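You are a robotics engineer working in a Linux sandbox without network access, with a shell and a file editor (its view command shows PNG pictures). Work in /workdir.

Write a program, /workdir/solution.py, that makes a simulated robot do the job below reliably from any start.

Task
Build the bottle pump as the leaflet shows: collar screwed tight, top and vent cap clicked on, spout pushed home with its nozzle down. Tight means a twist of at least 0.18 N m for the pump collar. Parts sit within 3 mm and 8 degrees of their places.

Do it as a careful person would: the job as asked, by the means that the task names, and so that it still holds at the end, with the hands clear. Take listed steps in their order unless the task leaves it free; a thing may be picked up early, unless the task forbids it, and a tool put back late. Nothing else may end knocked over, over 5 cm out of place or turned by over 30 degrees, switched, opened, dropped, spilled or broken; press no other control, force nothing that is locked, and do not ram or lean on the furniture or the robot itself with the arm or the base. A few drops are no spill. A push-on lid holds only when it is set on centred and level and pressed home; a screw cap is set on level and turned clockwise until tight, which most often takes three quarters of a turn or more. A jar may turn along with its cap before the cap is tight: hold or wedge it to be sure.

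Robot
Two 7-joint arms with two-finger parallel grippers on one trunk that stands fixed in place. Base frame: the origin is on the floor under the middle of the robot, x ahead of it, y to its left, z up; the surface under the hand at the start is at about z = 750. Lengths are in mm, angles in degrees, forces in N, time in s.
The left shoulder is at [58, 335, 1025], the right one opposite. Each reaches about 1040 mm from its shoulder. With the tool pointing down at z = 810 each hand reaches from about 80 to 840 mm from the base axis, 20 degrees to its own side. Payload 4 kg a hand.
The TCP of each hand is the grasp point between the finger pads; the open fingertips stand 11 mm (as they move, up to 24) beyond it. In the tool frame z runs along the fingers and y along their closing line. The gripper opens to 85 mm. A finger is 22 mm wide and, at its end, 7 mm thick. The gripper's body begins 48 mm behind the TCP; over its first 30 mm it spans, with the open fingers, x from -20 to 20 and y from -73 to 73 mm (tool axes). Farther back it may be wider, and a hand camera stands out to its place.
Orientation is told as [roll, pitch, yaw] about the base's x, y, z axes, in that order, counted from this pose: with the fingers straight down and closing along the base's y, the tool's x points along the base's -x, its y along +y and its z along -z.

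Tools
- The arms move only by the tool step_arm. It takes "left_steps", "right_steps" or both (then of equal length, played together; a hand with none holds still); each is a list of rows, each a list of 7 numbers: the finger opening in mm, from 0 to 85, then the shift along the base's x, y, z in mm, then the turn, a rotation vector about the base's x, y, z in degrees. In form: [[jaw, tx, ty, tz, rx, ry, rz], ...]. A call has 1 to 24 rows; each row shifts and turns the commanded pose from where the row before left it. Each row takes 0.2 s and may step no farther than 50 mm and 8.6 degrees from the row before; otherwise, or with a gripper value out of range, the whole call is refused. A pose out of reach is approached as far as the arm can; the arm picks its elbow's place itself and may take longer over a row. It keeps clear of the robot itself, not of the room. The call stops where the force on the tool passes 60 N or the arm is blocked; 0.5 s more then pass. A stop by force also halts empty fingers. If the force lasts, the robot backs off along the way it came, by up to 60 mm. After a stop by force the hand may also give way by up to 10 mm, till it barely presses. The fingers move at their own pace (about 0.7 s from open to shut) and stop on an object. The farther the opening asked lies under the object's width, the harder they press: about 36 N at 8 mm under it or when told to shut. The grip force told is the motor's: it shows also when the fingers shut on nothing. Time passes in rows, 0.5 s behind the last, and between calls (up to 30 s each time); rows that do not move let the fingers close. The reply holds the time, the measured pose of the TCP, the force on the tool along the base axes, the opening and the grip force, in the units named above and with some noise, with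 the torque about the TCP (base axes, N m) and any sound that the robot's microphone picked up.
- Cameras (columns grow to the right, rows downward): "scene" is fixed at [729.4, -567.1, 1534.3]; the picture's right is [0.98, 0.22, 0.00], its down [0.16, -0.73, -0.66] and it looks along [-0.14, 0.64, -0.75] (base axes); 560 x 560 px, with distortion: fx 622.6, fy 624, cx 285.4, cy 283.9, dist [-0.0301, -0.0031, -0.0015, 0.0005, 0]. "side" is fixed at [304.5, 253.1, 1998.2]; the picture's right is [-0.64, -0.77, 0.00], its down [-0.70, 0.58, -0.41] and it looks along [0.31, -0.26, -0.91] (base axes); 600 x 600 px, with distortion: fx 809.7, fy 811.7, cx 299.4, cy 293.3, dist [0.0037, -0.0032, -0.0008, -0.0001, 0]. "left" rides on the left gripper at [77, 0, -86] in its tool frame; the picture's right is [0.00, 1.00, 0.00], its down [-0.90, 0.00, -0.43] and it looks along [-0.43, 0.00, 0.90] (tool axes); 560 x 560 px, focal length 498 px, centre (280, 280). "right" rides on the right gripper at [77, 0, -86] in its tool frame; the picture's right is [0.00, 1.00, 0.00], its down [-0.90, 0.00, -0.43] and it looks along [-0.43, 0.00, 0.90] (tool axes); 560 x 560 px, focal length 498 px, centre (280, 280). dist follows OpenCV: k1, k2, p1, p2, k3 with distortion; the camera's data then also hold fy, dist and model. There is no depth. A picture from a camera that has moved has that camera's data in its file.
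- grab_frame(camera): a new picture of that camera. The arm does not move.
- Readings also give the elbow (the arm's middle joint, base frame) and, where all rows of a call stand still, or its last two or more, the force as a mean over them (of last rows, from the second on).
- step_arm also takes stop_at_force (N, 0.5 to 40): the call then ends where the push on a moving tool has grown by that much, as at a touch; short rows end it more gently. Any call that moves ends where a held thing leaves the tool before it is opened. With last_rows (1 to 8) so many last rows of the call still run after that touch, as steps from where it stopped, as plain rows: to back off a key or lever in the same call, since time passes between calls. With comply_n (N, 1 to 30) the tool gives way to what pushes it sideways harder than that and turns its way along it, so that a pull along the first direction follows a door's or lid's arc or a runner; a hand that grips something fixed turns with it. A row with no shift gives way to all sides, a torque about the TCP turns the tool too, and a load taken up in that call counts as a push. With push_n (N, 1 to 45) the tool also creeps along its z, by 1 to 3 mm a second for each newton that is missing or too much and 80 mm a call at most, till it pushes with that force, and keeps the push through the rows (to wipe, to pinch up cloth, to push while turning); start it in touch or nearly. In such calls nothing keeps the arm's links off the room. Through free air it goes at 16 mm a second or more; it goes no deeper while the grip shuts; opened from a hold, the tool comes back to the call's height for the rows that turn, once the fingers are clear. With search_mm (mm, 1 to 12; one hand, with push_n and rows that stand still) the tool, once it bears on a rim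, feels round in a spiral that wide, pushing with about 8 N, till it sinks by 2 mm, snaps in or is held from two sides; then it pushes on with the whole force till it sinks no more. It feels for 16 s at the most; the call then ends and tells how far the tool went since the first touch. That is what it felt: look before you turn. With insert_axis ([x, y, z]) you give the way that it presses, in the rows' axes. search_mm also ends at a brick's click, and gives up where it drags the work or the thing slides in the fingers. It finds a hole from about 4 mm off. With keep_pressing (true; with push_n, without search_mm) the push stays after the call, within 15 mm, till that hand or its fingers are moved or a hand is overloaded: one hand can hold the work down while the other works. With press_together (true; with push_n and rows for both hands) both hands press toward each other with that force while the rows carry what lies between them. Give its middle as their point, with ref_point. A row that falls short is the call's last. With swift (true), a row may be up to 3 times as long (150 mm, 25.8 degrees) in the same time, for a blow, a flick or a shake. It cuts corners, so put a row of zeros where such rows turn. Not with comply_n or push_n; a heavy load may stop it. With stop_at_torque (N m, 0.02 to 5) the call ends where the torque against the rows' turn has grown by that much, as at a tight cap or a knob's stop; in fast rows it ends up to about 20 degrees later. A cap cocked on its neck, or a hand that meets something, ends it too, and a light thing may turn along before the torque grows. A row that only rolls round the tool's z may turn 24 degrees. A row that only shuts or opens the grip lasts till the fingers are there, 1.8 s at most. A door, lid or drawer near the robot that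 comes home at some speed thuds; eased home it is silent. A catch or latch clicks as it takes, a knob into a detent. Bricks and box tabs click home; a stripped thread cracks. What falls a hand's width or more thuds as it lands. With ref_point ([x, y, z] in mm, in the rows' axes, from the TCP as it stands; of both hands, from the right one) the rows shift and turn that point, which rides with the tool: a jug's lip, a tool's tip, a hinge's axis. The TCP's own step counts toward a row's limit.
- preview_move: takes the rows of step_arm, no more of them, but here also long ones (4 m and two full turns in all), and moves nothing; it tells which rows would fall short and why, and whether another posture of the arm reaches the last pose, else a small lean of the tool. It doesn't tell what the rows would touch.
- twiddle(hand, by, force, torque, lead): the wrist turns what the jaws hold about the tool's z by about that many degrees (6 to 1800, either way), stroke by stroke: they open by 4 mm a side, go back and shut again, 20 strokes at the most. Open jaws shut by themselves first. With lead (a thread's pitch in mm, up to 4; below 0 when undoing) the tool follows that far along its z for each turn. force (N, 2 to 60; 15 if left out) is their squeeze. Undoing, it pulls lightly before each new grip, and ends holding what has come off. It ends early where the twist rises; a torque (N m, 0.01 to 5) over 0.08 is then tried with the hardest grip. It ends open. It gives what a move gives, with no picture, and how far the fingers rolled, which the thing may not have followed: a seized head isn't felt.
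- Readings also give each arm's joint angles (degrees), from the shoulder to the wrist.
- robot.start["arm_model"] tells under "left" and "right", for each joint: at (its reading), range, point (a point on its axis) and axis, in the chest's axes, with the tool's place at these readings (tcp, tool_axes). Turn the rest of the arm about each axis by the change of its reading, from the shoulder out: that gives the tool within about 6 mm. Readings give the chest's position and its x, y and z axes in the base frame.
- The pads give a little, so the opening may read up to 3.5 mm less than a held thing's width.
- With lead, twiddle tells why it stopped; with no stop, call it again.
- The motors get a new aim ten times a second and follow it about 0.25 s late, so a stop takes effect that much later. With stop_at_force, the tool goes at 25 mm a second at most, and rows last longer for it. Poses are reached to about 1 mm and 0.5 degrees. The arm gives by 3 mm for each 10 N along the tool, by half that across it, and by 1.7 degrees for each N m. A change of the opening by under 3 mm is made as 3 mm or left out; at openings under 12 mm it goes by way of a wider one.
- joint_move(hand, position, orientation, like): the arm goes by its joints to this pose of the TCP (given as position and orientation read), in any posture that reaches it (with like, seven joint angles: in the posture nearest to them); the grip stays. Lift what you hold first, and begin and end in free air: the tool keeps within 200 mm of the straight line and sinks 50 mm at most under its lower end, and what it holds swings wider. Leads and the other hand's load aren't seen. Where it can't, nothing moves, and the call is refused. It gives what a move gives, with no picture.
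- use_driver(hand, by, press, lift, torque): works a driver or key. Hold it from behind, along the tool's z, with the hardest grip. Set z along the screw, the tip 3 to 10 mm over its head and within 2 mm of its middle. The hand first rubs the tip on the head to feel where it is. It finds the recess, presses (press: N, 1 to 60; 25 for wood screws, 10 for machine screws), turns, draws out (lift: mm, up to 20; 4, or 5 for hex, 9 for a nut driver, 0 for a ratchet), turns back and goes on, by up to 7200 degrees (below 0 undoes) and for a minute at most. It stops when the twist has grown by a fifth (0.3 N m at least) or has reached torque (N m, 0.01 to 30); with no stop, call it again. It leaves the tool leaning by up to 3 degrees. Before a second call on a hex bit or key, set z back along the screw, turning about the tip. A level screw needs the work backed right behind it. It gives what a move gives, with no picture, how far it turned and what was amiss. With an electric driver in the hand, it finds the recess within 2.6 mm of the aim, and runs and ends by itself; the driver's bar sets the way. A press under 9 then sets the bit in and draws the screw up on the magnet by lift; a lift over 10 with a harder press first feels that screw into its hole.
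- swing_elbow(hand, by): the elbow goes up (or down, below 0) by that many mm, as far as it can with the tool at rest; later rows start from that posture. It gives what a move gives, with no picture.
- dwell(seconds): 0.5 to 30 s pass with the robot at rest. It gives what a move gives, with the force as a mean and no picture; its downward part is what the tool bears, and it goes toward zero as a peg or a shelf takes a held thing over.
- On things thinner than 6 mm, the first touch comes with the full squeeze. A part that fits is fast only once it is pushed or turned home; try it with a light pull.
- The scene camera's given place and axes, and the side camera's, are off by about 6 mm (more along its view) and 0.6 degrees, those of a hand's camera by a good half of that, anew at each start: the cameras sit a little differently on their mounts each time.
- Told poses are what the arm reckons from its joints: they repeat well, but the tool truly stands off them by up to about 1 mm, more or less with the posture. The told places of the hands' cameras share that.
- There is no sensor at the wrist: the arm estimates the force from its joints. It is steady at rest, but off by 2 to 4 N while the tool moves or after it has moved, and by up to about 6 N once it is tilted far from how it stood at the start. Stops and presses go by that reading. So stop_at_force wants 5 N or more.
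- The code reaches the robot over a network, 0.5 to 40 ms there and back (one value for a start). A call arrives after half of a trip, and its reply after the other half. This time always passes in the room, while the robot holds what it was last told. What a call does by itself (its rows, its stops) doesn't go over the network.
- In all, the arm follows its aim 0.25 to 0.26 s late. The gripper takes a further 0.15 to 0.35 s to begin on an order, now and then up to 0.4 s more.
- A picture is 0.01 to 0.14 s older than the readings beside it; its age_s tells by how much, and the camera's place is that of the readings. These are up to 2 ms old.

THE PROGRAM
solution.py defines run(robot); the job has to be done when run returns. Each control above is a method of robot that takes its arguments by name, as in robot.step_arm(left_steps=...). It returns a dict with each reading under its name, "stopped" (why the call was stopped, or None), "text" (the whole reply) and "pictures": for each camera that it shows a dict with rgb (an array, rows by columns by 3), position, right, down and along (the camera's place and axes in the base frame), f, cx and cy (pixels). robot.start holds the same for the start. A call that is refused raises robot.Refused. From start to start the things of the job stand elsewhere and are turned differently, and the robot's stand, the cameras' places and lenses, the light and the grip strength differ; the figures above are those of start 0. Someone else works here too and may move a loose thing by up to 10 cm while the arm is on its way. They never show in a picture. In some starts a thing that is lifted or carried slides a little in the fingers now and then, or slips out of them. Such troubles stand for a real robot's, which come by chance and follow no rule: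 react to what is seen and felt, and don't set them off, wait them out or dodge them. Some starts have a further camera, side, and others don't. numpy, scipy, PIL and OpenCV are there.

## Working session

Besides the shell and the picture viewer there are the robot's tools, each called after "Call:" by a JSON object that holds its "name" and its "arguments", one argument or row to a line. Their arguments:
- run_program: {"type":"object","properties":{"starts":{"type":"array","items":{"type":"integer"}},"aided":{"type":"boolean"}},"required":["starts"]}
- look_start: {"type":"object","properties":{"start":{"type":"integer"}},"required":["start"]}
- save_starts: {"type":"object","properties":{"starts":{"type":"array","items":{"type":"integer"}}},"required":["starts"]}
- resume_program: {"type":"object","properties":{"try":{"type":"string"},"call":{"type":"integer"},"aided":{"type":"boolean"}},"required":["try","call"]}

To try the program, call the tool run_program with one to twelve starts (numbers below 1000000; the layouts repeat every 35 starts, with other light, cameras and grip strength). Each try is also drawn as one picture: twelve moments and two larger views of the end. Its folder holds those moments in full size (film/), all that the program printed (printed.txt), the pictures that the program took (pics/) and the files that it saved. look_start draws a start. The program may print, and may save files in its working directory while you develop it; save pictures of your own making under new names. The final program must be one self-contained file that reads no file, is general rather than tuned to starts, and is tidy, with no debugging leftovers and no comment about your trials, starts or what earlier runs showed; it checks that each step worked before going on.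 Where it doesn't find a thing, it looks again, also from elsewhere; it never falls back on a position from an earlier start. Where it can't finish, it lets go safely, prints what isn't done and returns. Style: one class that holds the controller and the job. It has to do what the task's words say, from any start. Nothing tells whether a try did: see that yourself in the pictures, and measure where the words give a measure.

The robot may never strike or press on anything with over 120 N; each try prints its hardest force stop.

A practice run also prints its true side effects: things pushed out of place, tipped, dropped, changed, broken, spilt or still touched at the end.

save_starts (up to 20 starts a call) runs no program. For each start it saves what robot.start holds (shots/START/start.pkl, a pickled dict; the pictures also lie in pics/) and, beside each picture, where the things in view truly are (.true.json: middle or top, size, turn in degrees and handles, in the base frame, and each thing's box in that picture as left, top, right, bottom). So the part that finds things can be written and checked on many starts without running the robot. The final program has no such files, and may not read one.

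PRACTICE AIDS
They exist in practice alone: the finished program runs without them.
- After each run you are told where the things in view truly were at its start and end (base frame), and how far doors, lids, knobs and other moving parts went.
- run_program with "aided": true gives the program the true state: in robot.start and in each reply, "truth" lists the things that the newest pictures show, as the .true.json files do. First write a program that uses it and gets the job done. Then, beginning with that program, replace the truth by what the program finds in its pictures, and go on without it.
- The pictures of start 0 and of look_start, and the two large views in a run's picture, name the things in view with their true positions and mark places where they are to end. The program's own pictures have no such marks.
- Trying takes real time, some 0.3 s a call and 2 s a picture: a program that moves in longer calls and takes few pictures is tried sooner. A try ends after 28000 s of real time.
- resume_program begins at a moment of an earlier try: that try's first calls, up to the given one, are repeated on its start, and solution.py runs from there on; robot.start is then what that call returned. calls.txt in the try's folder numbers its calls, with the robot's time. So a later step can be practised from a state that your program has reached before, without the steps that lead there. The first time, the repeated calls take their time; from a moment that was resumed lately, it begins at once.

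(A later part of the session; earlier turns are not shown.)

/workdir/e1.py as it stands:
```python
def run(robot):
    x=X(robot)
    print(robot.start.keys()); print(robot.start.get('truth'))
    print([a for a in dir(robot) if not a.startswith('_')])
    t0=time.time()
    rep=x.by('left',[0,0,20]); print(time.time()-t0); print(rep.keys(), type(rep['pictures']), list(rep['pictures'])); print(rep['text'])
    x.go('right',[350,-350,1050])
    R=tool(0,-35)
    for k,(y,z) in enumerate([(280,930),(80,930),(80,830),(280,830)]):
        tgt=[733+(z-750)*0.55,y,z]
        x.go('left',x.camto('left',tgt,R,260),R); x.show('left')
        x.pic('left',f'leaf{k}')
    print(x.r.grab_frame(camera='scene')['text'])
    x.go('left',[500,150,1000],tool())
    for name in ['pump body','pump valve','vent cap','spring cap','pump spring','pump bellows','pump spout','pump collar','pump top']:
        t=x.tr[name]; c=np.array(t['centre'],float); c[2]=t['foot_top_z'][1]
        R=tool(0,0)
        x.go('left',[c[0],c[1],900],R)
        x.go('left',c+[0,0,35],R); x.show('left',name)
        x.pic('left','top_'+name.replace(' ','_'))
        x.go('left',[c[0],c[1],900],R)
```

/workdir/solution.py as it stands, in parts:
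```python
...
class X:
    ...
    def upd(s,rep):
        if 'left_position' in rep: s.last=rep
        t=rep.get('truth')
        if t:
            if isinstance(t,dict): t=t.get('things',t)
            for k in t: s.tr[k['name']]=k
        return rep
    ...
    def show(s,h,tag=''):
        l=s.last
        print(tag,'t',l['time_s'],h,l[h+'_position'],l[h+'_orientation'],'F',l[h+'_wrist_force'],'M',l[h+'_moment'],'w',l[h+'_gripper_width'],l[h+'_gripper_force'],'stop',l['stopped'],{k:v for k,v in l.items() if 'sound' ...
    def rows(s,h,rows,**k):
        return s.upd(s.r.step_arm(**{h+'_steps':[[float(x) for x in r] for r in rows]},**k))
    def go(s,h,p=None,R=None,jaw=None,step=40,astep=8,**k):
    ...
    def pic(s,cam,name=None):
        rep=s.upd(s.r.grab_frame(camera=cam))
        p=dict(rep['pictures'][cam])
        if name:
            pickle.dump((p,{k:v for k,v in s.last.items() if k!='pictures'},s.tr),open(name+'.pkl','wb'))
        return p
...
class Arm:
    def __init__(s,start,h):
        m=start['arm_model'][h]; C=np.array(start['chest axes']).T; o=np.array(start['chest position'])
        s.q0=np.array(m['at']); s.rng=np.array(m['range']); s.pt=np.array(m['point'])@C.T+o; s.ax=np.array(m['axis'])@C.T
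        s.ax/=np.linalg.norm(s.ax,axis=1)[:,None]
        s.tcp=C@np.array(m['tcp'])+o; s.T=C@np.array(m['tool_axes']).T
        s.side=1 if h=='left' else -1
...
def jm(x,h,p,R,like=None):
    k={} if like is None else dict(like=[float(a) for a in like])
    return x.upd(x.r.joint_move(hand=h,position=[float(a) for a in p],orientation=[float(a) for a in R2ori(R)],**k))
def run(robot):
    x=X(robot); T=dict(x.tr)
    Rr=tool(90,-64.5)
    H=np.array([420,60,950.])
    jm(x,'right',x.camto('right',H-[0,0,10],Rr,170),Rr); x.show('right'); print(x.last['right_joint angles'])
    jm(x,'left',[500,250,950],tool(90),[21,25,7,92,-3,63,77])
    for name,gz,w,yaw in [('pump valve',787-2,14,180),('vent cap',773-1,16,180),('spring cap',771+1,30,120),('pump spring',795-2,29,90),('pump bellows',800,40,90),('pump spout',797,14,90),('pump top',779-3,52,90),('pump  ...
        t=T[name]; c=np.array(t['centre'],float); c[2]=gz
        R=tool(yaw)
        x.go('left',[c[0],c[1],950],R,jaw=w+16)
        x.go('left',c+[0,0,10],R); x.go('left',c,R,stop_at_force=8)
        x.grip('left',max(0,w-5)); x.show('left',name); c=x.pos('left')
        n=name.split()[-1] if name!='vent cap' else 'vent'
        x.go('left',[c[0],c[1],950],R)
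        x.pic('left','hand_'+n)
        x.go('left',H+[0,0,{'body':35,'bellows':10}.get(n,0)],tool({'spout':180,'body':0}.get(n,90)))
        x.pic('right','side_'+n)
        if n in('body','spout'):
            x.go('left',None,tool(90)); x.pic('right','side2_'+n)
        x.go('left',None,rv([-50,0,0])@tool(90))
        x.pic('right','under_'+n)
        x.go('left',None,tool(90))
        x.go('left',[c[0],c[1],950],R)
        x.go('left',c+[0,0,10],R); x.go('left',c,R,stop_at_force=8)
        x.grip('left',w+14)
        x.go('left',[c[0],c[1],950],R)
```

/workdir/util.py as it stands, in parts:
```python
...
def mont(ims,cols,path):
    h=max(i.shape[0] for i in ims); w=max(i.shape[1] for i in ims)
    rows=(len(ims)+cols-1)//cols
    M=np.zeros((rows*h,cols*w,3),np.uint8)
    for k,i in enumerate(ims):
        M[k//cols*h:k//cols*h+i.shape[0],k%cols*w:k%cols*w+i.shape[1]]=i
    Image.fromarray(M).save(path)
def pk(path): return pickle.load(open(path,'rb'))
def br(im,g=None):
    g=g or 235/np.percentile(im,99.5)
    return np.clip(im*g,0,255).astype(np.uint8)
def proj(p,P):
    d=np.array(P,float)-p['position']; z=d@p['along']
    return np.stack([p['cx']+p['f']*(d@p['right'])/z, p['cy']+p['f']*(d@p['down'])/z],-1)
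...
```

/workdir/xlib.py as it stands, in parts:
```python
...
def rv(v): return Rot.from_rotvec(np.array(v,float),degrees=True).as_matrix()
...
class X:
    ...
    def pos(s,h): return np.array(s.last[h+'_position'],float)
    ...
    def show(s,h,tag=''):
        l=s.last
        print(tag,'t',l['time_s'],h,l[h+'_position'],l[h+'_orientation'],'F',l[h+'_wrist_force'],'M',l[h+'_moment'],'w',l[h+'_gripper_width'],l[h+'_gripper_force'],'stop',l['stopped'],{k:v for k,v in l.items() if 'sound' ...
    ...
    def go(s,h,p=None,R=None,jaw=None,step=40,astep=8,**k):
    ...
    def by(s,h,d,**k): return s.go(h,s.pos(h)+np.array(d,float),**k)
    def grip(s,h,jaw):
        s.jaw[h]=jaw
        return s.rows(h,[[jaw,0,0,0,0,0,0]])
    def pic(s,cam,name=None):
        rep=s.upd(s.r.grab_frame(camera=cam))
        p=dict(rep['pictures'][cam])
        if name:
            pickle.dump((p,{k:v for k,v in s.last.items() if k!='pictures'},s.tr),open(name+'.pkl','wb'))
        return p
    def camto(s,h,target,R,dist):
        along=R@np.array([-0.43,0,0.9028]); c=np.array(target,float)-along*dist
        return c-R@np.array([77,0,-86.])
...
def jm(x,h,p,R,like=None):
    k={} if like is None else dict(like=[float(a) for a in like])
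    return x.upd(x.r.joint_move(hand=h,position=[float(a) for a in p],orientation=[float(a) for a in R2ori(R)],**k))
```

View /workdir/v/a.png

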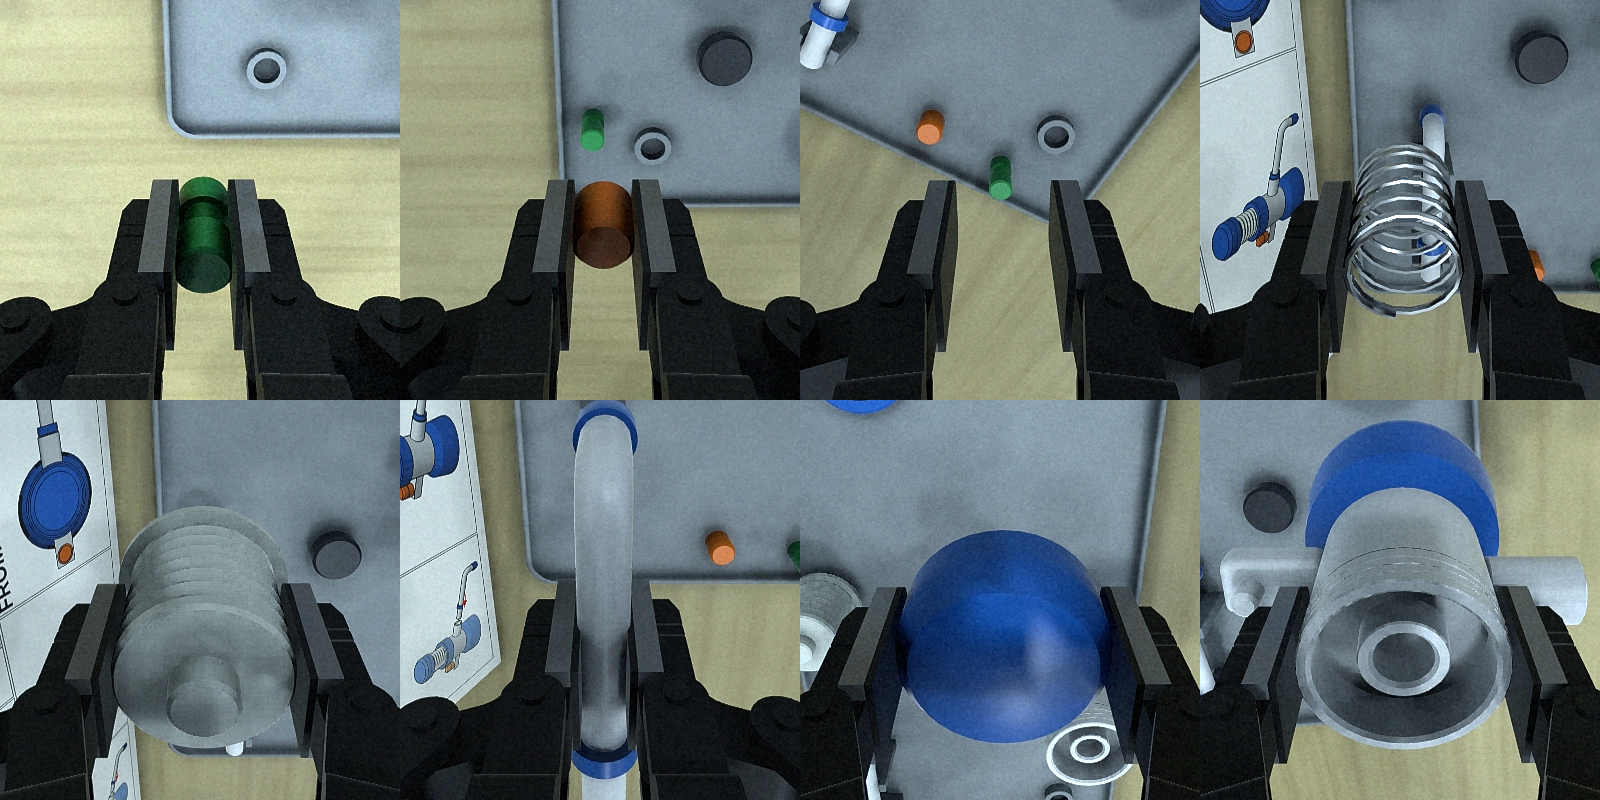

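```bash
cd /workdir; mkdir -p src; cat > src/a_geom.py <<'E'
"""Builds the bottle pump with two arms, guided by the cameras on the hands."""
from functools import lru_cache
from types import SimpleNamespace as Record

import cv2
import numpy as np
from scipy.spatial.transform import Rotation

X, Y, Z = np.eye(3)
DOWN = np.diag([-1.0, 1.0, -1.0])


# ------------------------------------------------------------------ geometry

def unit(v):
    return v / (np.linalg.norm(v, axis=-1, keepdims=True) + 1e-12)


def turn(vector):
    """Rotation matrix of a rotation vector in degrees."""
    return cv2.Rodrigues(np.radians(np.asarray(vector, float)))[0]


def turn_of(R):
    return Rotation.from_matrix(R).as_rotvec(degrees=True)


def angle(a, b):
    return np.degrees(np.arccos(np.clip(unit(a) @ unit(b), -1, 1)))


def swing(a, b):
    """The least rotation that takes direction a to direction b."""
    return turn(unit(np.cross(a, b)) * angle(a, b))


def bearing(v):
    return np.degrees(np.arctan2(v[1], v[0]))


def wrap(degrees):
    return (degrees + 180) % 360 - 180


def pose(t=(0, 0, 0), R=np.eye(3)):
    T = np.eye(4)
    T[:3, :3], T[:3, 3] = R, t
    return T


def inverse(T):
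    return pose(-T[:3, :3].T @ T[:3, 3], T[:3, :3].T)


def apply(T, points):
    return np.asarray(points, float) @ T[:3, :3].T + T[:3, 3]


def shifted(T, by):
    return pose(T[:3, 3] + by, T[:3, :3])


def tool_axes(yaw, lean=0.0, roll=0.0):
    """Fingers down and the camera toward -x, then rolled, leaned about the closing line and yawed."""
    return turn(Z * yaw) @ turn(Y * lean) @ turn(X * roll) @ DOWN


def fingertip(opening):
    """How far the fingertips stand beyond the TCP; the fingers swing on 57 mm links."""
    return np.sqrt(57.15 ** 2 - (opening / 2 - 5) ** 2) - 32.6


E
cat > src/b_shapes.py <<'E'
# -------------------------------------------------------------------- shapes
# A shape is a list of solids (turned profiles and boxes), each with its own frame and colour.

CELL = 0.2


def turned(profile, colour, frame=pose(), ends=True):
    """Solid of revolution about z; the closed (r, z) profile runs counter-clockwise."""
    p = np.array(profile, float)
    low = np.array([0, p[:, 1].min() - 1])
    size = ((p.max(0) + 1 - low) / CELL).astype(int) + 2
    grid = np.zeros(size[::-1], np.uint8)
    cv2.fillPoly(grid, [np.round((p - low) / CELL * 16).astype(np.int32)], 1, shift=4)
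    grid = cv2.erode(grid, np.ones((3, 3), np.uint8)).astype(bool)
    return Record(profile=p, low=low, grid=grid, colour=colour, frame=frame, ends=ends)


def rod(radius, z0, z1, colour, frame=pose(), ends=True):
    return turned([(0, z0), (radius, z0), (radius, z1), (0, z1)], colour, frame, ends)


def box(low, high, colour):
    return Record(profile=None, low=np.minimum(low, high), high=np.maximum(low, high), colour=colour, frame=pose())


def contains(solid, points):
    q = apply(inverse(solid.frame), points)
    if solid.profile is None:
        return np.all((q > solid.low + CELL) & (q < solid.high - CELL), axis=-1)
    rows, cols = solid.grid.shape
    i = np.clip((q[..., 2] - solid.low[1]) / CELL + 0.5, 0, rows - 1).astype(int)
    j = np.minimum(np.hypot(q[..., 0], q[..., 1]) / CELL + 0.5, cols - 1).astype(int)
    return solid.grid[i, j]


def solid_edges(solid, eye, gap):
    """Points and tangents on the outlines and sharp creases that a solid shows to the eye."""
    points, tangents = [np.zeros((0, 3))], [np.zeros((0, 3))]

    def line(a, b):
        n = int(np.linalg.norm(b - a) / gap)
        points.append(a + np.outer((np.arange(n) + 0.5) / max(n, 1), b - a))
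        tangents.append(np.tile(unit(b - a), (n, 1)))

    eye = apply(inverse(solid.frame), eye)
    if solid.profile is None:
        for k in range(3):
            for first in (solid.low, solid.high):
                for second in (solid.low, solid.high):
                    a = np.roll([solid.low[k], first[(k + 1) % 3], second[(k + 2) % 3]], k).astype(float)
                    line(a, a + np.eye(3)[k] * (solid.high - solid.low)[k])
    else:
        p = solid.profile
        run = unit(np.roll(p, -1, 0) - p)
        normal = np.c_[run[:, 1], -run[:, 0]]
        rho, phi = np.hypot(eye[0], eye[1]) + 1e-9, np.arctan2(eye[1], eye[0])
        for k, (r, z) in enumerate(p):
            if r == 0:
                continue
            if solid.ends:
                th = np.linspace(0, 2 * np.pi, int(2 * np.pi * r / gap) + 6, endpoint=False)
                before, after = (n[0] * (rho * np.cos(th - phi) - r) + n[1] * (eye[2] - z) > 0
                                 for n in (normal[k - 1], normal[k]))
                th = th[(before != after) | (before & after & (run[k - 1] @ run[k] < 0.5))]
                points.append(np.c_[r * np.cos(th), r * np.sin(th), np.full(len(th), z)])
                tangents.append(np.c_[-np.sin(th), np.cos(th), np.zeros(len(th))])
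            if normal[k, 0] > 0.1:
                c = (r - normal[k, 1] * (eye[2] - z) / normal[k, 0]) / rho
                if abs(c) < 1:
                    for th in (phi + np.arccos(c), phi - np.arccos(c)):
                        line(*(np.array([a * np.cos(th), a * np.sin(th), b]) for a, b in (p[k], p[(k + 1) % len(p)])))
    return apply(solid.frame, np.vstack(points)), np.vstack(tangents) @ solid.frame[:3, :3].T


@lru_cache(None)
def finger_shape(opening):
    """The two pads first, then boxes round the fingers and knuckles behind them."""
    a, tip = opening / 2, fingertip(opening)
    return [box((-w, s * (a + y0), tip - z0), (w, s * (a + y1), tip - z1), "dark")
            for w, y0, y1, z0, z1 in ((11, 0, 7.5, 37.5, 0), (8, 7, 15, 40, 5), (14, 2, 24, 48, 35), (20, 2, 45, 75, 42))
            for s in (-1, 1)]


def spout_shape():
    """The plug's end is the origin; the tube runs along x and the nozzle points along -z."""
    along_x = pose(R=turn(Y * 90))
    bend = [np.array([91 + 11.5 * np.sin(a), 0, 11.5 * (np.cos(a) - 1)]) for a in np.radians([0, 30, 60, 90])]
    return ([rod(5.9, 0, 91, "white", along_x), rod(9, 25, 31, "blue", along_x),
             turned([(0, -34), (5.5, -34), (7.5, -29), (7.5, -19.5), (0, -19.5)], "blue", pose((102.5, 0, 0))),
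             rod(5.9, -20, -11.5, "white", pose((102.5, 0, 0)), False)]
            + [rod(5.9, -1, np.linalg.norm(b - a) + 1, "white", pose(a, swing(Z, b - a)), False)
               for a, b in zip(bend, bend[1:])])


OUTLET = pose((51, 0, 58))
PEG = np.array([-42.0, 0.0, 59.5])
SHAPES = {
    "body": [turned([(7.6, 62), (7.6, 88), (10.7, 88), (10.7, 72), (22, 72), (22, 92), (25, 92), (25, 40), (0, 40), (0, 62)][::-1], "white"),
             turned([(0, 0), (36, 0), (33.5, 30), (25, 40), (0, 40)], "blue"),
             turned([(6.6, -27), (9.5, -27), (9.5, 0), (6.6, 0)], "white", OUTLET @ pose(R=turn(Y * 90))),
             box((-52, -10, 47.5), (-22, 10, 59.5), "white"),
             rod(4, 0, 7.5, "white", pose(PEG))],
    "vent cap": [turned([(0, 9), (4.2, 9), (4.2, 0), (8, 0), (8, 16.5), (6.5, 18), (0, 18)], "orange")],
    "valve": [turned([(0, 0), (5, 0), (7, 2), (7, 11), (4.9, 11), (4.9, 20), (7, 20), (7, 32), (0, 32)], "green")],
    "spring": [turned([(12.6, 0), (14.2, 0), (14.2, 40), (12.6, 40)], "wire")],
    "spring cap": [turned([(0, 0), (11, 0), (11, 6), (15, 6), (15, 14.5), (13.5, 16), (0, 16)], "dark")],
    "bellows": [turned([(0, 48), (17, 48), (17, 0), (21, 0), (21, 6), (24.5, 6), (24.5, 10), (20.5, 10), (21, 51), (8, 51), (8, 58), (0, 58)], "white")],
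    "collar": [turned([(25.5, 0), (29, 0), (29, 18), (22, 18), (22, 15), (25.5, 15)], "blue")],
    "top": [turned([(0, 0), (26, 0), (26, 20), (22, 24), (0, 24)], "blue")],
    "spout": spout_shape(),
}


E
cat > src/c_vision.py <<'E'
# -------------------------------------------------------------------- vision

def make_view(picture, mount, tool, opening):
    """A hand camera's picture with its pose (corrected by mount), edge maps and the fingers in front of it."""
    told = pose(picture["position"], np.array([picture["right"], picture["down"], picture["along"]]).T)
    image = cv2.GaussianBlur(picture["rgb"].astype(np.float32), (0, 0), 0.7)
    image *= 100 / max(np.median(image), 10)
    return Record(image=image, camera=told @ mount, f=picture["f"], centre=np.array([picture["cx"], picture["cy"]]) - 0.5,
                  tool=tool, blockers=[(finger_shape(round(opening, 1)), tool)], maps={})


def project(view, points):
    q = (points - view.camera[:3, 3]) @ view.camera[:3, :3]
    return view.centre + view.f * q[..., :2] / np.maximum(q[..., 2:], 1)


def in_frame(view, uv, margin=3):
    return np.all((uv > margin) & (uv < np.array(view.image.shape[1::-1]) - 1 - margin), axis=-1)


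def sample(image, uv):
    flat = uv.reshape(-1, 2).astype(np.float32)
    n = len(flat)
    flat = np.vstack([flat, np.zeros((-n % 1024 + 1024, 2), np.float32)]).reshape(-1, 1024, 2)
    out = cv2.remap(image, flat, None, cv2.INTER_LINEAR, borderMode=cv2.BORDER_REPLICATE)
    return out.reshape(-1, *image.shape[2:])[:n].reshape(*uv.shape[:-1], *image.shape[2:])


def hidden(points, eye, blockers):
    """Which points have one of the (shape, pose) blockers between them and the eye."""
    steps = np.r_[np.arange(0.6, 6, 0.6), np.arange(6, 100, 1.5)]
    rays = points[:, None] + unit(eye - points)[:, None] * steps[:, None]
    result = np.zeros(len(points), bool)
    for shape, T in blockers:
        local = apply(inverse(T), rays)
        for solid in shape:
            result |= contains(solid, local).any(1)
    return result


def visible_edges(view, shape, T, pixels=5.0, blockers=None):
    """Edge points of a shape at pose T that the view sees, in the shape's frame, and their picture normals."""
    eye = view.camera[:3, 3]
    gap = pixels * np.linalg.norm(eye - T[:3, 3]) / view.f
    found = [solid_edges(solid, apply(inverse(T), eye), gap) for solid in shape]
    points, tangents = (np.vstack(part) for part in zip(*found))
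    world = apply(T, points)
    uv = project(view, world)
    along = project(view, apply(T, points + 0.1 * tangents)) - uv
    keep = in_frame(view, uv)
    keep[keep] = ~hidden(world[keep], eye, [(shape, T)] + (view.blockers if blockers is None else blockers))
    return points[keep], unit(along[keep])[:, ::-1] * [1, -1]


def edge_map(view, blur):
    """Colour structure tensor of the picture, relative to the local brightness."""
    if blur not in view.maps:
        level = np.log(cv2.GaussianBlur(view.image, (0, 0), 0.8) + 12)
        gx, gy = (cv2.Sobel(level, cv2.CV_32F, *d, scale=1 / 8) for d in ((1, 0), (0, 1)))
        tensor = np.dstack([(gx * gx).sum(2), (gx * gy).sum(2), (gy * gy).sum(2)])
        size = np.sqrt(tensor[..., 0] + tensor[..., 2])
        floor = max(3 * np.median(size), 0.02)
        tensor /= (size ** 2 + floor ** 2)[..., None]
        view.maps[blur] = cv2.GaussianBlur(np.dstack([tensor[..., 0] - tensor[..., 2], 2 * tensor[..., 1]]), (0, 0), blur)
    return view.maps[blur]


def edge_agreement(view, uv, normals, blur):
    """From -1 to 1: how clearly the picture has edges at these places, lying across these normals."""
    m = sample(edge_map(view, blur), uv)
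    return (m[..., 0] * (normals[:, 0] ** 2 - normals[:, 1] ** 2) + m[..., 1] * 2 * normals[:, 0] * normals[:, 1]) * in_frame(view, uv)


def best_shift(views, shape, T, shifts, blur=1.5, blockers=None):
    """T moved by the one of the shifts at which the edges agree best, and that agreement."""
    total, count = np.zeros(len(shifts)), 1e-9
    for view in views:
        points, normals = visible_edges(view, shape, T, blockers=blockers)
        total += edge_agreement(view, project(view, apply(T, points) + shifts[:, None]), normals, blur).sum(1)
        count += len(points)
    return shifted(T, shifts[np.argmax(total)]), total.max() / count


def lattice(step, *spans):
    """All sums of multiples of step along the given half-span vectors."""
    shifts = np.zeros((1, 3))
    for span in spans:
        n = int(np.ceil(np.linalg.norm(span) / step))
        shifts = (shifts[:, None] + np.outer(np.linspace(-1, 1, 2 * n + 1), span)).reshape(-1, 3)
    return shifts


def nearest_edges(view, uv, normals, reach):
    """For each place: the offset along its normal to the likeliest edge, and how strong that is (0 to 1)."""
    offsets = np.arange(-reach - 1, reach + 1.01, 0.5)
    lines = uv[:, None] + normals[:, None] * offsets[:, None]
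    side = normals[:, None, ::-1] * [1, -1]
    profile = sum(sample(view.image, lines + k * side) for k in (-1.5, 0, 1.5)) / 3
    slope = np.linalg.norm(profile[:, 2:] - profile[:, :-2], axis=2) / (profile.mean((1, 2))[:, None] + 15)
    a, b, c = slope[:, :-2], slope[:, 1:-1], slope[:, 2:]
    strength = b ** 2 / (b ** 2 + 0.05 ** 2) * (b >= a) * (b > c)
    k = np.argmax(strength * np.sqrt(b) * np.exp(-0.5 * (offsets[2:-2] / (0.7 * reach)) ** 2), axis=1)
    a, b, c, strength = (v[np.arange(len(uv)), k] for v in (a, b, c, strength))
    return offsets[2:-2][k] + 0.25 * np.clip((a - c) / np.minimum(a - 2 * b + c, -1e-9), -1, 1), strength


def adjust(groups, spread, reaches=(5, 3, 2, 2)):
    """Robust least squares of model edges against picture edges.

    Each group is (view, shape, place, blockers); place(p) gives the shape's pose for parameters p, which
    have the prior spreads given. Returns p and the share of the model's edges that the pictures bear out.
    """
    spread = np.maximum(np.asarray(spread, float), 1e-6)
    p, support = np.zeros(len(spread)), 0.0
    for reach in reaches:
        rows, gaps, strengths = [], [], []
        for view, shape, place, blockers in groups:
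            points, normals = visible_edges(view, shape, place(p), blockers=blockers)
            uv = project(view, apply(place(p), points))
            gap, strength = nearest_edges(view, uv, normals, reach)
            rows.append(np.stack([((project(view, apply(place(p + 0.01 * e), points)) - uv) * normals).sum(1) / 0.01
                                  for e in np.eye(len(p))], 1))
            gaps.append(gap)
            strengths.append(strength)
        J, gap, strength = np.vstack(rows), np.concatenate(gaps), np.concatenate(strengths)
        if len(gap) < 12:
            return p, 0.0
        step = np.zeros(len(p))
        for scale in (reach, reach / 2, reach / 3, reach / 3):
            weight = 0.5 * strength / (1 + ((gap - J @ step) / scale) ** 2) ** 2
            step = np.linalg.solve(J.T * weight @ J + np.diag(spread ** -2), J.T * weight @ gap - p / spread ** 2)
        p = p + step
        support = np.mean(strength * np.exp(-0.5 * (gap - J @ step) ** 2))
    return p, support


def fit(views, shape, T, spread, axes=np.eye(3), pivot=(0, 0, 0), reaches=(5, 3, 2, 2)):
    """Refines pose T; spread gives the leeway for shifts along and turns about the axes (mm, degrees)."""
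    centre = apply(T, pivot)

    def place(p):
        R = turn(axes @ p[3:])
        return pose(centre - R @ centre + axes @ p[:3], R) @ T

    p, support = adjust([(view, shape, place, None) for view in views], spread, reaches)
    return place(p), support


E
cat > vv.py <<'E'
import pickle,glob
from util import *
exec(''.join(open(f).read() for f in sorted(glob.glob('/workdir/src/[abcd]_*.py'))))
def toolpose(l,h): return pose(l[h+'_position'],Rotation.from_euler('xyz',l[h+'_orientation'],degrees=True).as_matrix()@DOWN)
def V(path,h,mount=np.eye(4)):
    p,l,t=pk(path); v=make_view(p,mount,toolpose(l,h),l[h+'_gripper_width']); v.rgb=p['rgb']; v.l=l; v.t=t; return v
def overlay(v,items,zoom=3,size=None,centre=None,pixels=4):
    pts=[project(v,apply(T,visible_edges(v,sh,T,pixels,blockers=(b[0] if b else None))[0])) for sh,T,*b in items]
    a=np.vstack(pts)
    c=(a.min(0)+a.max(0))/2 if centre is None else np.array(centre,float)
    if size is None: size=int((a.max(0)-a.min(0)).max()+20); zoom=zoom/size if zoom>20 else zoom
    o=c-size/2
    M=np.array([[zoom,0,-o[0]*zoom],[0,zoom,-o[1]*zoom]])
    src=v.rgb if hasattr(v,'rgb') else np.clip(v.image,0,255).astype(np.uint8)
    im=br(cv2.warpAffine(src,M,(int(size*zoom),)*2,flags=cv2.INTER_CUBIC)).copy()
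    for k,p in enumerate(pts):
        for q in p: cv2.circle(im,tuple(np.round((q-o)*zoom*16).astype(int)),14,[(255,0,0),(255,255,0),(0,255,255),(255,0,255)][k%4],-1,cv2.LINE_AA,4)
    return im
E
cat > t1.py <<'E'
from vv import *
v=V('runs/004_start1/top_pump_body.pkl','left')
T=pose((512,103,755),turn(Z*173))
T,s=best_shift([v],SHAPES['body'],T,lattice(0.7,X*8,Y*8,Z*4)); print(T[:3,3],s)
T,s=fit([v],SHAPES['body'],T,[5,5,5,.1,.1,5]); print(T[:3,3],bearing(T[:3,0]),s)
a=overlay(v,[(SHAPES['body'],T)],800)
v=V('runs/006_start1/hand_body.pkl','left')
T=v.tool@inverse(pose((511.9,102.7,846),tool_axes(82.8)))@pose((512,103,755),turn(Z*173))
T,s=best_shift([v],SHAPES['body'],T,lattice(0.7,X*8,Y*8,Z*4)); print(T[:3,3],s)
T,s=fit([v],SHAPES['body'],T,[5,5,5,1,1,5]); print(T[:3,3],bearing(T[:3,0]),s)
b=overlay(v,[(SHAPES['body'],T),(v.blockers[0][0][:2],v.tool,[])],800)
mont([a,b],2,'v/a.png')
E
time python3 t1.py
```

```text
[516.         103.66666667 751.        ] 0.5153196542997632
[515.29635763 103.80630535 752.53590148] 172.65092048314526 0.5848277084538459
[511.93443839 107.51633929 854.40163709] 0.47445084069645543
[512.39444344 108.04862437 853.82178658] 173.2925576683815 0.557950193358788
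real	0m2.202s
user	0m1.966s
sys	0m0.388s
```

View /workdir/v/a.png

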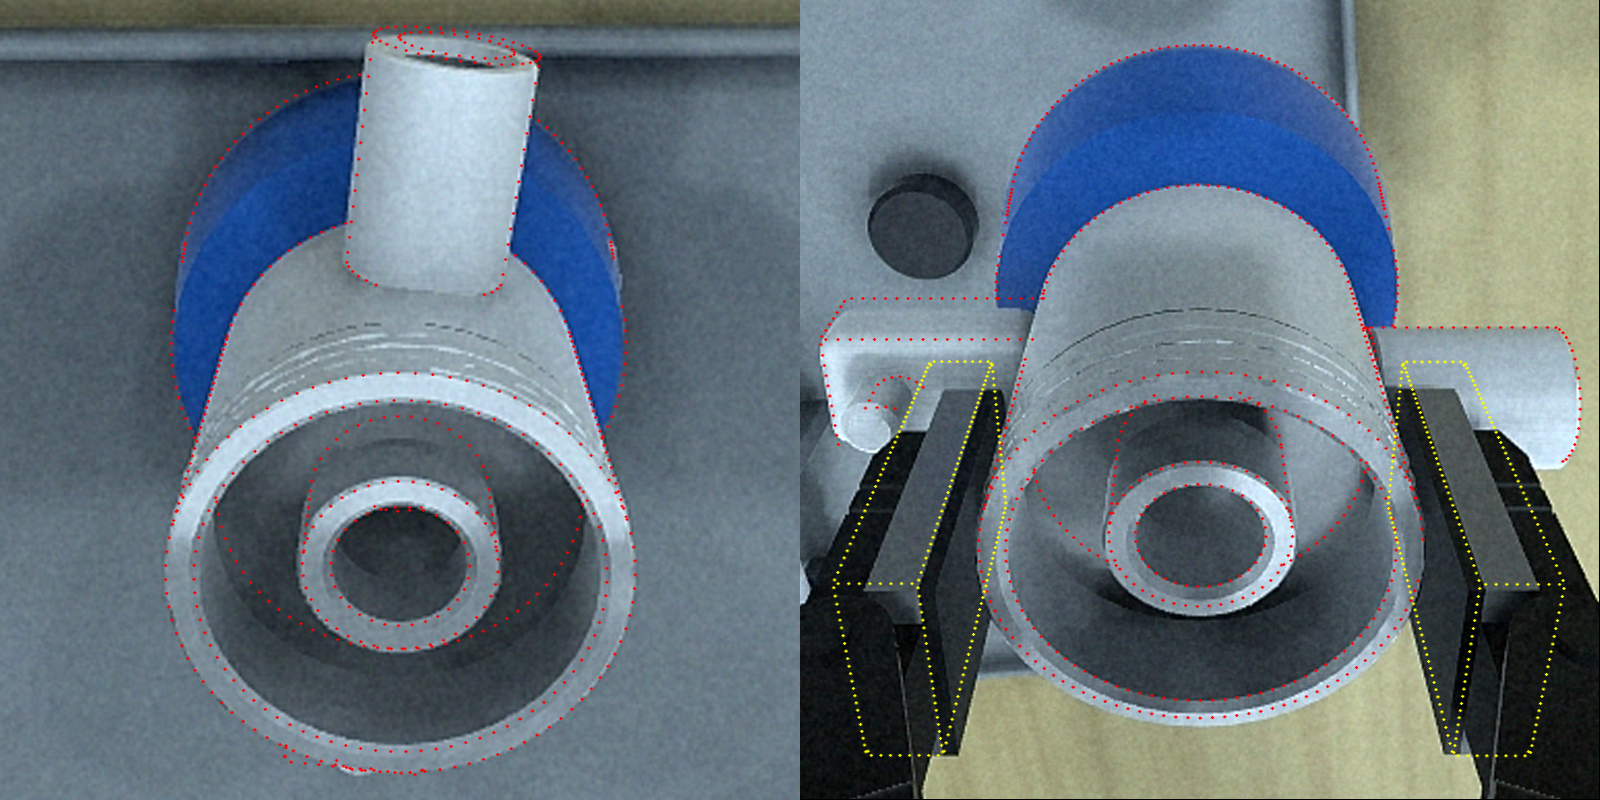

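```bash
cd /workdir; cat > e4.py <<'E'
def tip(w): return np.sqrt(57.15**2-(w/2-5)**2)-32.6
def run(robot):
    x=X(robot); T=dict(x.tr)
    x.go('right',[330,-420,1000],tool(60))
    x.go('left',[400,250,950],tool(90))
    def still(h): x.rows(h,[[x.jaw[h],0,0,0,0,0,0]])
    for j in (85,60,40,20):
        x.grip('left',j); x.pic('left',f'fin_left_{j}')
        x.grip('right',j); x.pic('right',f'fin_right_{j}')
    x.grip('right',85)
    def pick(name,gz,w,R):
        x.pic('scene'); t=x.tr[name]; c=np.array(t['centre'],float); c[2]=gz+tip(w)
        x.go('left',[c[0],c[1],900],R,jaw=w+16); x.pic('left')
        c[:2]=x.tr[name]['centre'][:2]
        x.go('left',c+[0,0,30],R); x.go('left',c,R,stop_at_force=8)
        x.grip('left',max(0,w-5)); x.show('left',name); c=x.pos('left')
        x.go('left',[c[0],c[1],930],R)
        return c
    c=pick('pump body',828,50,tool(173))
    x.go('left',[390,30,930],tool(90)); x.go('left',[390,30,c[2]+3]); x.go('left',[390,30,c[2]-8],stop_at_force=6); x.show('left'); x.grip('left',85)
    x.go('left',[390,30,900])
    B=np.array([390,30,842.])
    for yaw in (0,45,90,135,180,225,270):
        x.go('left',B+[0,0,35],tool(yaw)); still('left'); x.pic('left',f'body_{yaw}_0')
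    x.go('left',B+[0,0,100],tool(180))
    for yaw,lean in ((180,0),(135,25),(90,-30),(45,-20),(0,-35),(-45,-40),(-90,-45)):
        R=tool(yaw,lean)
        x.go('left',x.camto('left',B-[0,0,30],R,200),R); still('left'); x.pic('left',f'bodyl_{yaw}_{lean}'); x.show('left')
    x.go('left',[420,200,950],tool(0)); x.go('left',[500,200,950],tool(90))
    Rr=tool(90,-64.5); H=np.array([420,120,990.])
    for name,gz,w,yaw in [('spring cap',762,30,120),('pump top',760,52,120),('pump collar',757,58,130)]:
        n=name.split()[-1]
        R=tool(yaw,8 if n=='collar' else 0)
        c=pick(name,gz,w,R); x.pic('left','hand_'+n)
        x.go('left',[520,200,990]); x.go('left',H,tool(90,8 if n=='collar' else 0))
        jm(x,'right',x.camto('right',H-[0,0,15],Rr,170),Rr,[-5,33,-18,120,-81,54,-31])
        x.pic('right','side_'+n)
        x.go('left',None,rv([-50,0,0])@tool(90)); x.pic('right','under_'+n)
        x.go('left',None,tool(90)); x.by('right',[0,-250,0])
        P=np.array([330+70*['cap','top','collar'].index(n),330-60*['cap','top','collar'].index(n),c[2]])
        x.go('left',P+[0,0,100],R); x.go('left',P+[0,0,2],R); x.go('left',P-[0,0,8],stop_at_force=6); x.grip('left',w+14); x.by('left',[0,0,60],jaw=85)
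        for yaw in (20,110,200):
            x.go('left',P+[0,0,30],tool(yaw)); still('left'); x.pic('left',f'{n}_{yaw}')
        x.go('left',P+[0,0,170],tool(120))
    x.pic('scene')
E
cat xlib.py e4.py > solution.py
```

```text
(no output)
```

Call:
{"name": "run_program", "arguments": {
  "starts": [1],
  "aided": true
}}

```text
start 1: the program ran to its end; ended at 204 s after 170 calls; force stops 0; side effects: none; picture: runs/007_start1/film.png
truly, at the start (base frame, mm): pump body middle [512.0, 103.0, 801.0], turned 173.0 degrees; pump valve middle [531.0, 298.0, 771.0], turned 5.0 degrees; pump spring middle [675.0, 125.0, 775.0], turned 82.0 degrees; spring cap middle [573.0, 222.0, 763.0], turned -107.0 degrees; pump bellows middle [680.0, 61.0, 784.0], turned -152.0 degrees; pump spout middle [658.0, 220.0, 781.0], turned -90.0 degrees; vent cap middle [584.0, 293.0, 764.0], turned -133.0 degrees; pump collar middle [636.0, -99.0, 764.0], turned 97.0 degrees; pump top middle [560.0, -53.0, 767.0], turned 99.0 degrees; pump kit tray middle [588.0, 60.0, 773.0], turned -90.0 degrees; pump leaflet middle [830.0, 182.0, 883.0], turned -90.0 degrees
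truly, at the end (base frame, mm): pump body middle [512.0, 103.0, 801.0], turned 173.0 degrees; pump valve middle [531.0, 298.0, 771.0], turned 5.0 degrees; pump spring middle [675.0, 125.0, 775.0], turned 82.0 degrees; spring cap middle [331.0, 330.0, 758.0], turned -107.0 degrees; pump bellows middle [680.0, 61.0, 784.0], turned -152.0 degrees; pump spout middle [658.0, 220.0, 781.0], turned -90.0 degrees; vent cap middle [584.0, 293.0, 764.0], turned -133.0 degrees; pump collar middle [470.0, 211.0, 772.0], turned 96.0 degrees; pump top middle [401.0, 270.0, 762.0], turned 99.0 degrees; pump kit tray middle [588.0, 60.0, 773.0], turned -90.0 degrees; pump leaflet middle [830.0, 182.0, 883.0], turned -90.0 degrees
pump body t 21.5 left [429.7, 289.0, 975.9] [-0.3, -0.3, 65.1] F [-0.3, -1.4, -1.1] M [0.26, 0.0, -0.04] w 44.8 0.0 stop None {}
 t 24.4 left [425.2, 284.2, 974.2] [-0.8, -0.4, 65.1] F [-1.0, -1.3, -0.4] M [0.4, 0.09, 0.06] w 44.8 0.0 stop None {}
 t 48.5 left [398.9, 30.2, 906.8] [-0.1, 0.1, -179.7] F [-0.2, -1.5, -0.8] M [0.33, -0.1, 0.07] w 84.8 0.0 stop None {}
 t 51.2 left [367.5, 52.3, 900.7] [-0.1, 24.7, 135.0] F [-0.4, -0.8, 0.4] M [0.25, -0.07, -0.08] w 84.8 0.1 stop None {}
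 t 54.3 left [389.6, -25.0, 889.1] [-0.1, -29.8, 90.1] F [0.7, -1.2, -1.8] M [0.32, -0.16, 0.01] w 84.8 0.0 stop None {}
 t 56.8 left [361.4, 1.0, 897.1] [-0.1, -20.0, 44.8] F [-0.1, -1.9, -1.5] M [0.51, -0.24, 0.15] w 84.8 0.1 stop None {}
 t 59.2 left [329.2, 30.2, 885.1] [0.0, -35.0, -0.2] F [-0.7, -2.3, 0.1] M [0.24, -0.11, 0.28] w 84.8 0.1 stop None {}
 t 65.9 left [336.5, 58.1, 880.7] [-0.3, -38.1, -26.4] F [-0.2, -0.1, 0.2] M [0.09, 0.13, -0.08] w 84.8 0.1 stop None {}
 t 67.4 left [337.5, 58.2, 881.0] [-0.3, -38.0, -26.9] F [-1.2, -0.9, 0.0] M [0.37, -0.03, 0.05] w 84.8 0.0 stop None {}
spring cap t 78.1 left [572.6, 222.2, 785.8] [-0.3, -0.1, 120.0] F [-0.5, -2.2, 0.7] M [0.26, -0.04, 0.04] w 30.4 18.1 stop None {}
STOP stopped in row 1 (left hand): the force on the tool changed by as much as was asked; the commanded pose now lies on the row's line, as far along as the tool got
pump top t 127.1 left [559.5, -52.6, 780.9] [-0.1, 0.2, 120.2] F [0.4, -2.3, -1.0] M [0.43, -0.08, -0.05] w 52.0 17.0 stop None {}
STOP stopped in row 1 (left hand): the force on the tool changed by as much as was asked; the commanded pose now lies on the row's line, as far along as the tool got
pump collar t 170.8 left [635.8, -99.6, 776.9] [-0.2, 7.8, 129.9] F [0.4, -0.1, 0.1] M [0.12, 0.08, 0.0] w 56.8 15.6 stop None {}
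STOP stopped in row 1 (left hand): the force on the tool changed by as much as was asked; the commanded pose now lies on the row's line, as far along as the tool got
```

```bash
cd /workdir; cat > src/e_ctrl.py <<'E'
# ------------------------------------------------------------ controller, job

HANDS = ("left", "right")
SIDE = {"left": 1, "right": -1}


class Trouble(Exception):
    """A step could not be done."""


class PumpBuilder:
    def __init__(self, robot):
        self.robot = robot
        self.state = robot.start
        self.opening = {hand: 85.0 for hand in HANDS}
        self.mount = {hand: pose() for hand in HANDS}
        self.shoulder = {hand: np.array(robot.start["arm_model"][hand]["point"][1]) + robot.start["chest position"]
                         for hand in HANDS}

    # ---- readings and plain moves

    def call(self, control, **arguments):
        reply = getattr(self.robot, control)(**arguments)
        if "left_position" in reply:
            self.state = reply
        return reply

    def tool(self, hand):
        R = Rotation.from_euler("xyz", self.state[hand + "_orientation"], degrees=True).as_matrix()
        return pose(self.state[hand + "_position"], R @ DOWN)

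    def width(self, hand):
        return self.state[hand + "_gripper_width"]

    def force(self, hand):
        return np.array(self.state[hand + "_wrist_force"])

    def play(self, hand, steps, **options):
        """Runs (shift, turn) steps; returns why they were stopped, or None."""
        rows = [[float(v) for v in (self.opening[hand], *shift, *rotation)] for shift, rotation in steps]
        for k in range(0, len(rows), 24):
            stopped = self.call("step_arm", **{hand + "_steps": rows[k:k + 24]}, **options)["stopped"]
            if stopped:
                return stopped
        return None

    def rest(self, hand, rows=1, **options):
        return self.play(hand, [(np.zeros(3), np.zeros(3))] * rows, **options)

    def jaws(self, hand, opening):
        self.opening[hand] = float(np.clip(opening, 0, 85))
        self.rest(hand)

    @staticmethod
    def path(start, goal, pace=40.0, long_way=False):
        """Steps along the straight line; the tool swings to its new direction while it twists about it."""
        A, B = start[:3, :3], goal[:3, :3]
        tilt = turn_of(swing(A[:, 2], B[:, 2]))
        twist = turn_of((turn(tilt) @ A).T @ B)[2]
        twist -= long_way * 360 * np.sign(twist)
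        shift = goal[:3, 3] - start[:3, 3]
        n = int(max(np.linalg.norm(shift) / pace, (np.linalg.norm(tilt) + abs(twist)) / min(8.0, pace))) + 1
        axes = [turn(tilt * k / n) @ A @ turn(Z * twist * k / n) for k in range(n + 1)]
        return [(shift / n, turn_of(b @ a.T)) for a, b in zip(axes, axes[1:])]

    def glide(self, hand, goal, pace=40.0, **options):
        return self.play(hand, self.path(self.tool(hand), goal, pace), **options)

    def nudge(self, hand, shift, pace=40.0, **options):
        n = int(np.linalg.norm(shift) / pace) + 1
        return self.play(hand, [(np.asarray(shift, float) / n, np.zeros(3))] * n, **options)

    def miss(self, hand, goal):
        now = self.tool(hand)
        return np.linalg.norm(goal[:3, 3] - now[:3, 3]), np.linalg.norm(turn_of(goal[:3, :3] @ now[:3, :3].T))

    def settle(self, hand, goal, within=0.3):
        for _ in range(4):
            distance, tilt = self.miss(hand, goal)
            if distance < within and tilt < 0.4:
                break
            self.glide(hand, goal)

    def can_play(self, hand, steps):
        """Asks the robot whether the arm can follow the steps."""
        size = len(steps) // 24 + 1
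        rows = []
        for k in range(0, len(steps), size):
            R = np.eye(3)
            for _, rotation in steps[k:k + size]:
                R = turn(rotation) @ R
            rows.append([float(v) for v in (self.opening[hand], *sum(s for s, _ in steps[k:k + size]), *turn_of(R))])
        return "fall short" not in self.robot.preview_move(**{hand + "_steps": rows})["text"]

    def repose(self, hand, goal, like):
        orientation = Rotation.from_matrix(goal[:3, :3] @ DOWN).as_euler("xyz", degrees=True)
        return self.call("joint_move", hand=hand, position=[float(v) for v in goal[:3, 3]],
                         orientation=[float(v) for v in orientation], like=[float(v) for v in like])["stopped"]

    def move(self, hand, goal, pace=40.0):
        """Goes to a pose through free air, twisting the way round that the wrist allows."""
        for long_way in (False, True):
            steps = self.path(self.tool(hand), goal, pace, long_way)
            if self.can_play(hand, steps):
                return self.play(hand, steps)
        raise Trouble(f"the {hand} arm cannot reach {goal[:3, 3].round()}")

    def look(self, hand):
        self.rest(hand)
        picture = self.call("grab_frame", camera=hand)["pictures"][hand]
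        return make_view(picture, self.mount[hand], self.tool(hand), self.width(hand))


E
cat > dev.py <<'E'
import pickle
class Dev(PumpBuilder):
    tr={}
    def call(s,control,**a):
        r=super().call(control,**a)
        for k in r.get('truth') or []: s.tr[k['name']]=k
        if r.get('stopped'): print('   STOP',r['stopped'][:90])
        ex={k:v for k,v in r.items() if not k.startswith(('left_','right_','chest','left joints','right joints')) and k not in('stopped','text','time_s','truth','pictures')}
        if ex: print('   EXTRA',ex)
        return r
    def show(s,h,tag=''):
        l=s.state
        print(tag,'t',l['time_s'],h,l[h+'_position'],l[h+'_orientation'],'F',l[h+'_wrist_force'],'M',l[h+'_moment'],'w',l[h+'_gripper_width'],l[h+'_gripper_force'])
    def pic(s,cam,name=None):
        if name and cam in HANDS: s.rest(cam)
        p=dict(s.call('grab_frame',camera=cam)['pictures'][cam])
        if name: pickle.dump((p,{k:v for k,v in s.state.items() if k!='pictures'},s.tr),open(name+'.pkl','wb'))
        return p
    def camto(s,target,R,dist):
        return pose(np.array(target,float)-R@np.array([-0.43,0,0.9028])*dist-R@np.array([77,0,-86.]),R)
def P(p,yaw=180,lean=0,roll=0): return pose(p,tool_axes(yaw,lean,roll))
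E
cat > e4.py <<'E'
def run(robot):
    x=Dev(robot)
    x.move('right',P([330,-420,1000],180)); x.move('left',P([400,250,950],180))
    print(x.state['left_joint angles'],x.state['right_joint angles'])
    def pick(name,gz,w,R):
        x.pic('scene'); t=x.tr[name]; c=np.array(t['centre'],float); c[2]=gz+fingertip(w)
        x.opening['left']=w+16
        x.move('left',pose([c[0],c[1],900],R)); x.pic('left')
        c[:2]=x.tr[name]['centre'][:2]
        x.glide('left',pose(c+[0,0,30],R)); x.glide('left',pose(c,R),stop_at_force=8)
        x.jaws('left',w-5); x.show('left',name); c=x.tool('left')[:3,3]
        x.glide('left',pose([c[0],c[1],930],R))
        return c
    c=pick('pump body',828,50,tool_axes(173))
    x.move('left',P([390,30,930],90)); G=P([390,30,c[2]+3],90); x.glide('left',G)
    for k in range(5): print(x.tool('left')[:3,3]-G[:3,3],x.miss('left',G)); x.glide('left',G)
    for d in (X,X,X,-X,-X,-X,Y,Y,-Y,-Y):
        a=x.tool('left')[:3,3]; x.nudge('left',d*0.3); print(d,(x.tool('left')[:3,3]-a).round(2))
    x.nudge('left',-Z*12,3,stop_at_force=6); x.show('left'); x.jaws('left',85)
    x.move('left',P([390,30,900],90))
    B=np.array([390,30,842.])
    for yaw in (0,45,90,135,180,225,270):
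        x.move('left',P(B+[0,0,35],yaw)); x.pic('left',f'body_{yaw}_0')
    x.move('left',P(B+[0,0,100],180))
    for yaw,lean in ((180,0),(135,25),(90,-30),(45,-20),(0,-35),(-20,-45)):
        x.move('left',x.camto(B-[0,0,30],tool_axes(yaw,lean),200)); x.pic('left',f'bodyl_{yaw}_{lean}')
    x.move('left',P([420,200,950],0)); x.move('left',P([450,350,950],120))
    x.move('right',P(B+[0,0,100],180))
    for yaw,lean in ((180,0),(225,0),(30,-35),(60,-45),(90,-55),(90,-65)):
        x.move('right',x.camto(B-[0,0,30],tool_axes(yaw,lean),200)); x.pic('right',f'bodyr_{yaw}_{lean}')
    x.pic('scene')
E
build(){ cat src/[a-e]_*.py dev.py $1 > solution.py; }; build e4.py; cat > b.sh <<'E'
#!/bin/bash
cd /workdir; cat src/[a-y]_*.py dev.py $1 > solution.py; python3 -m py_compile solution.py
E
chmod +x b.sh
```

```text
(no output)
```

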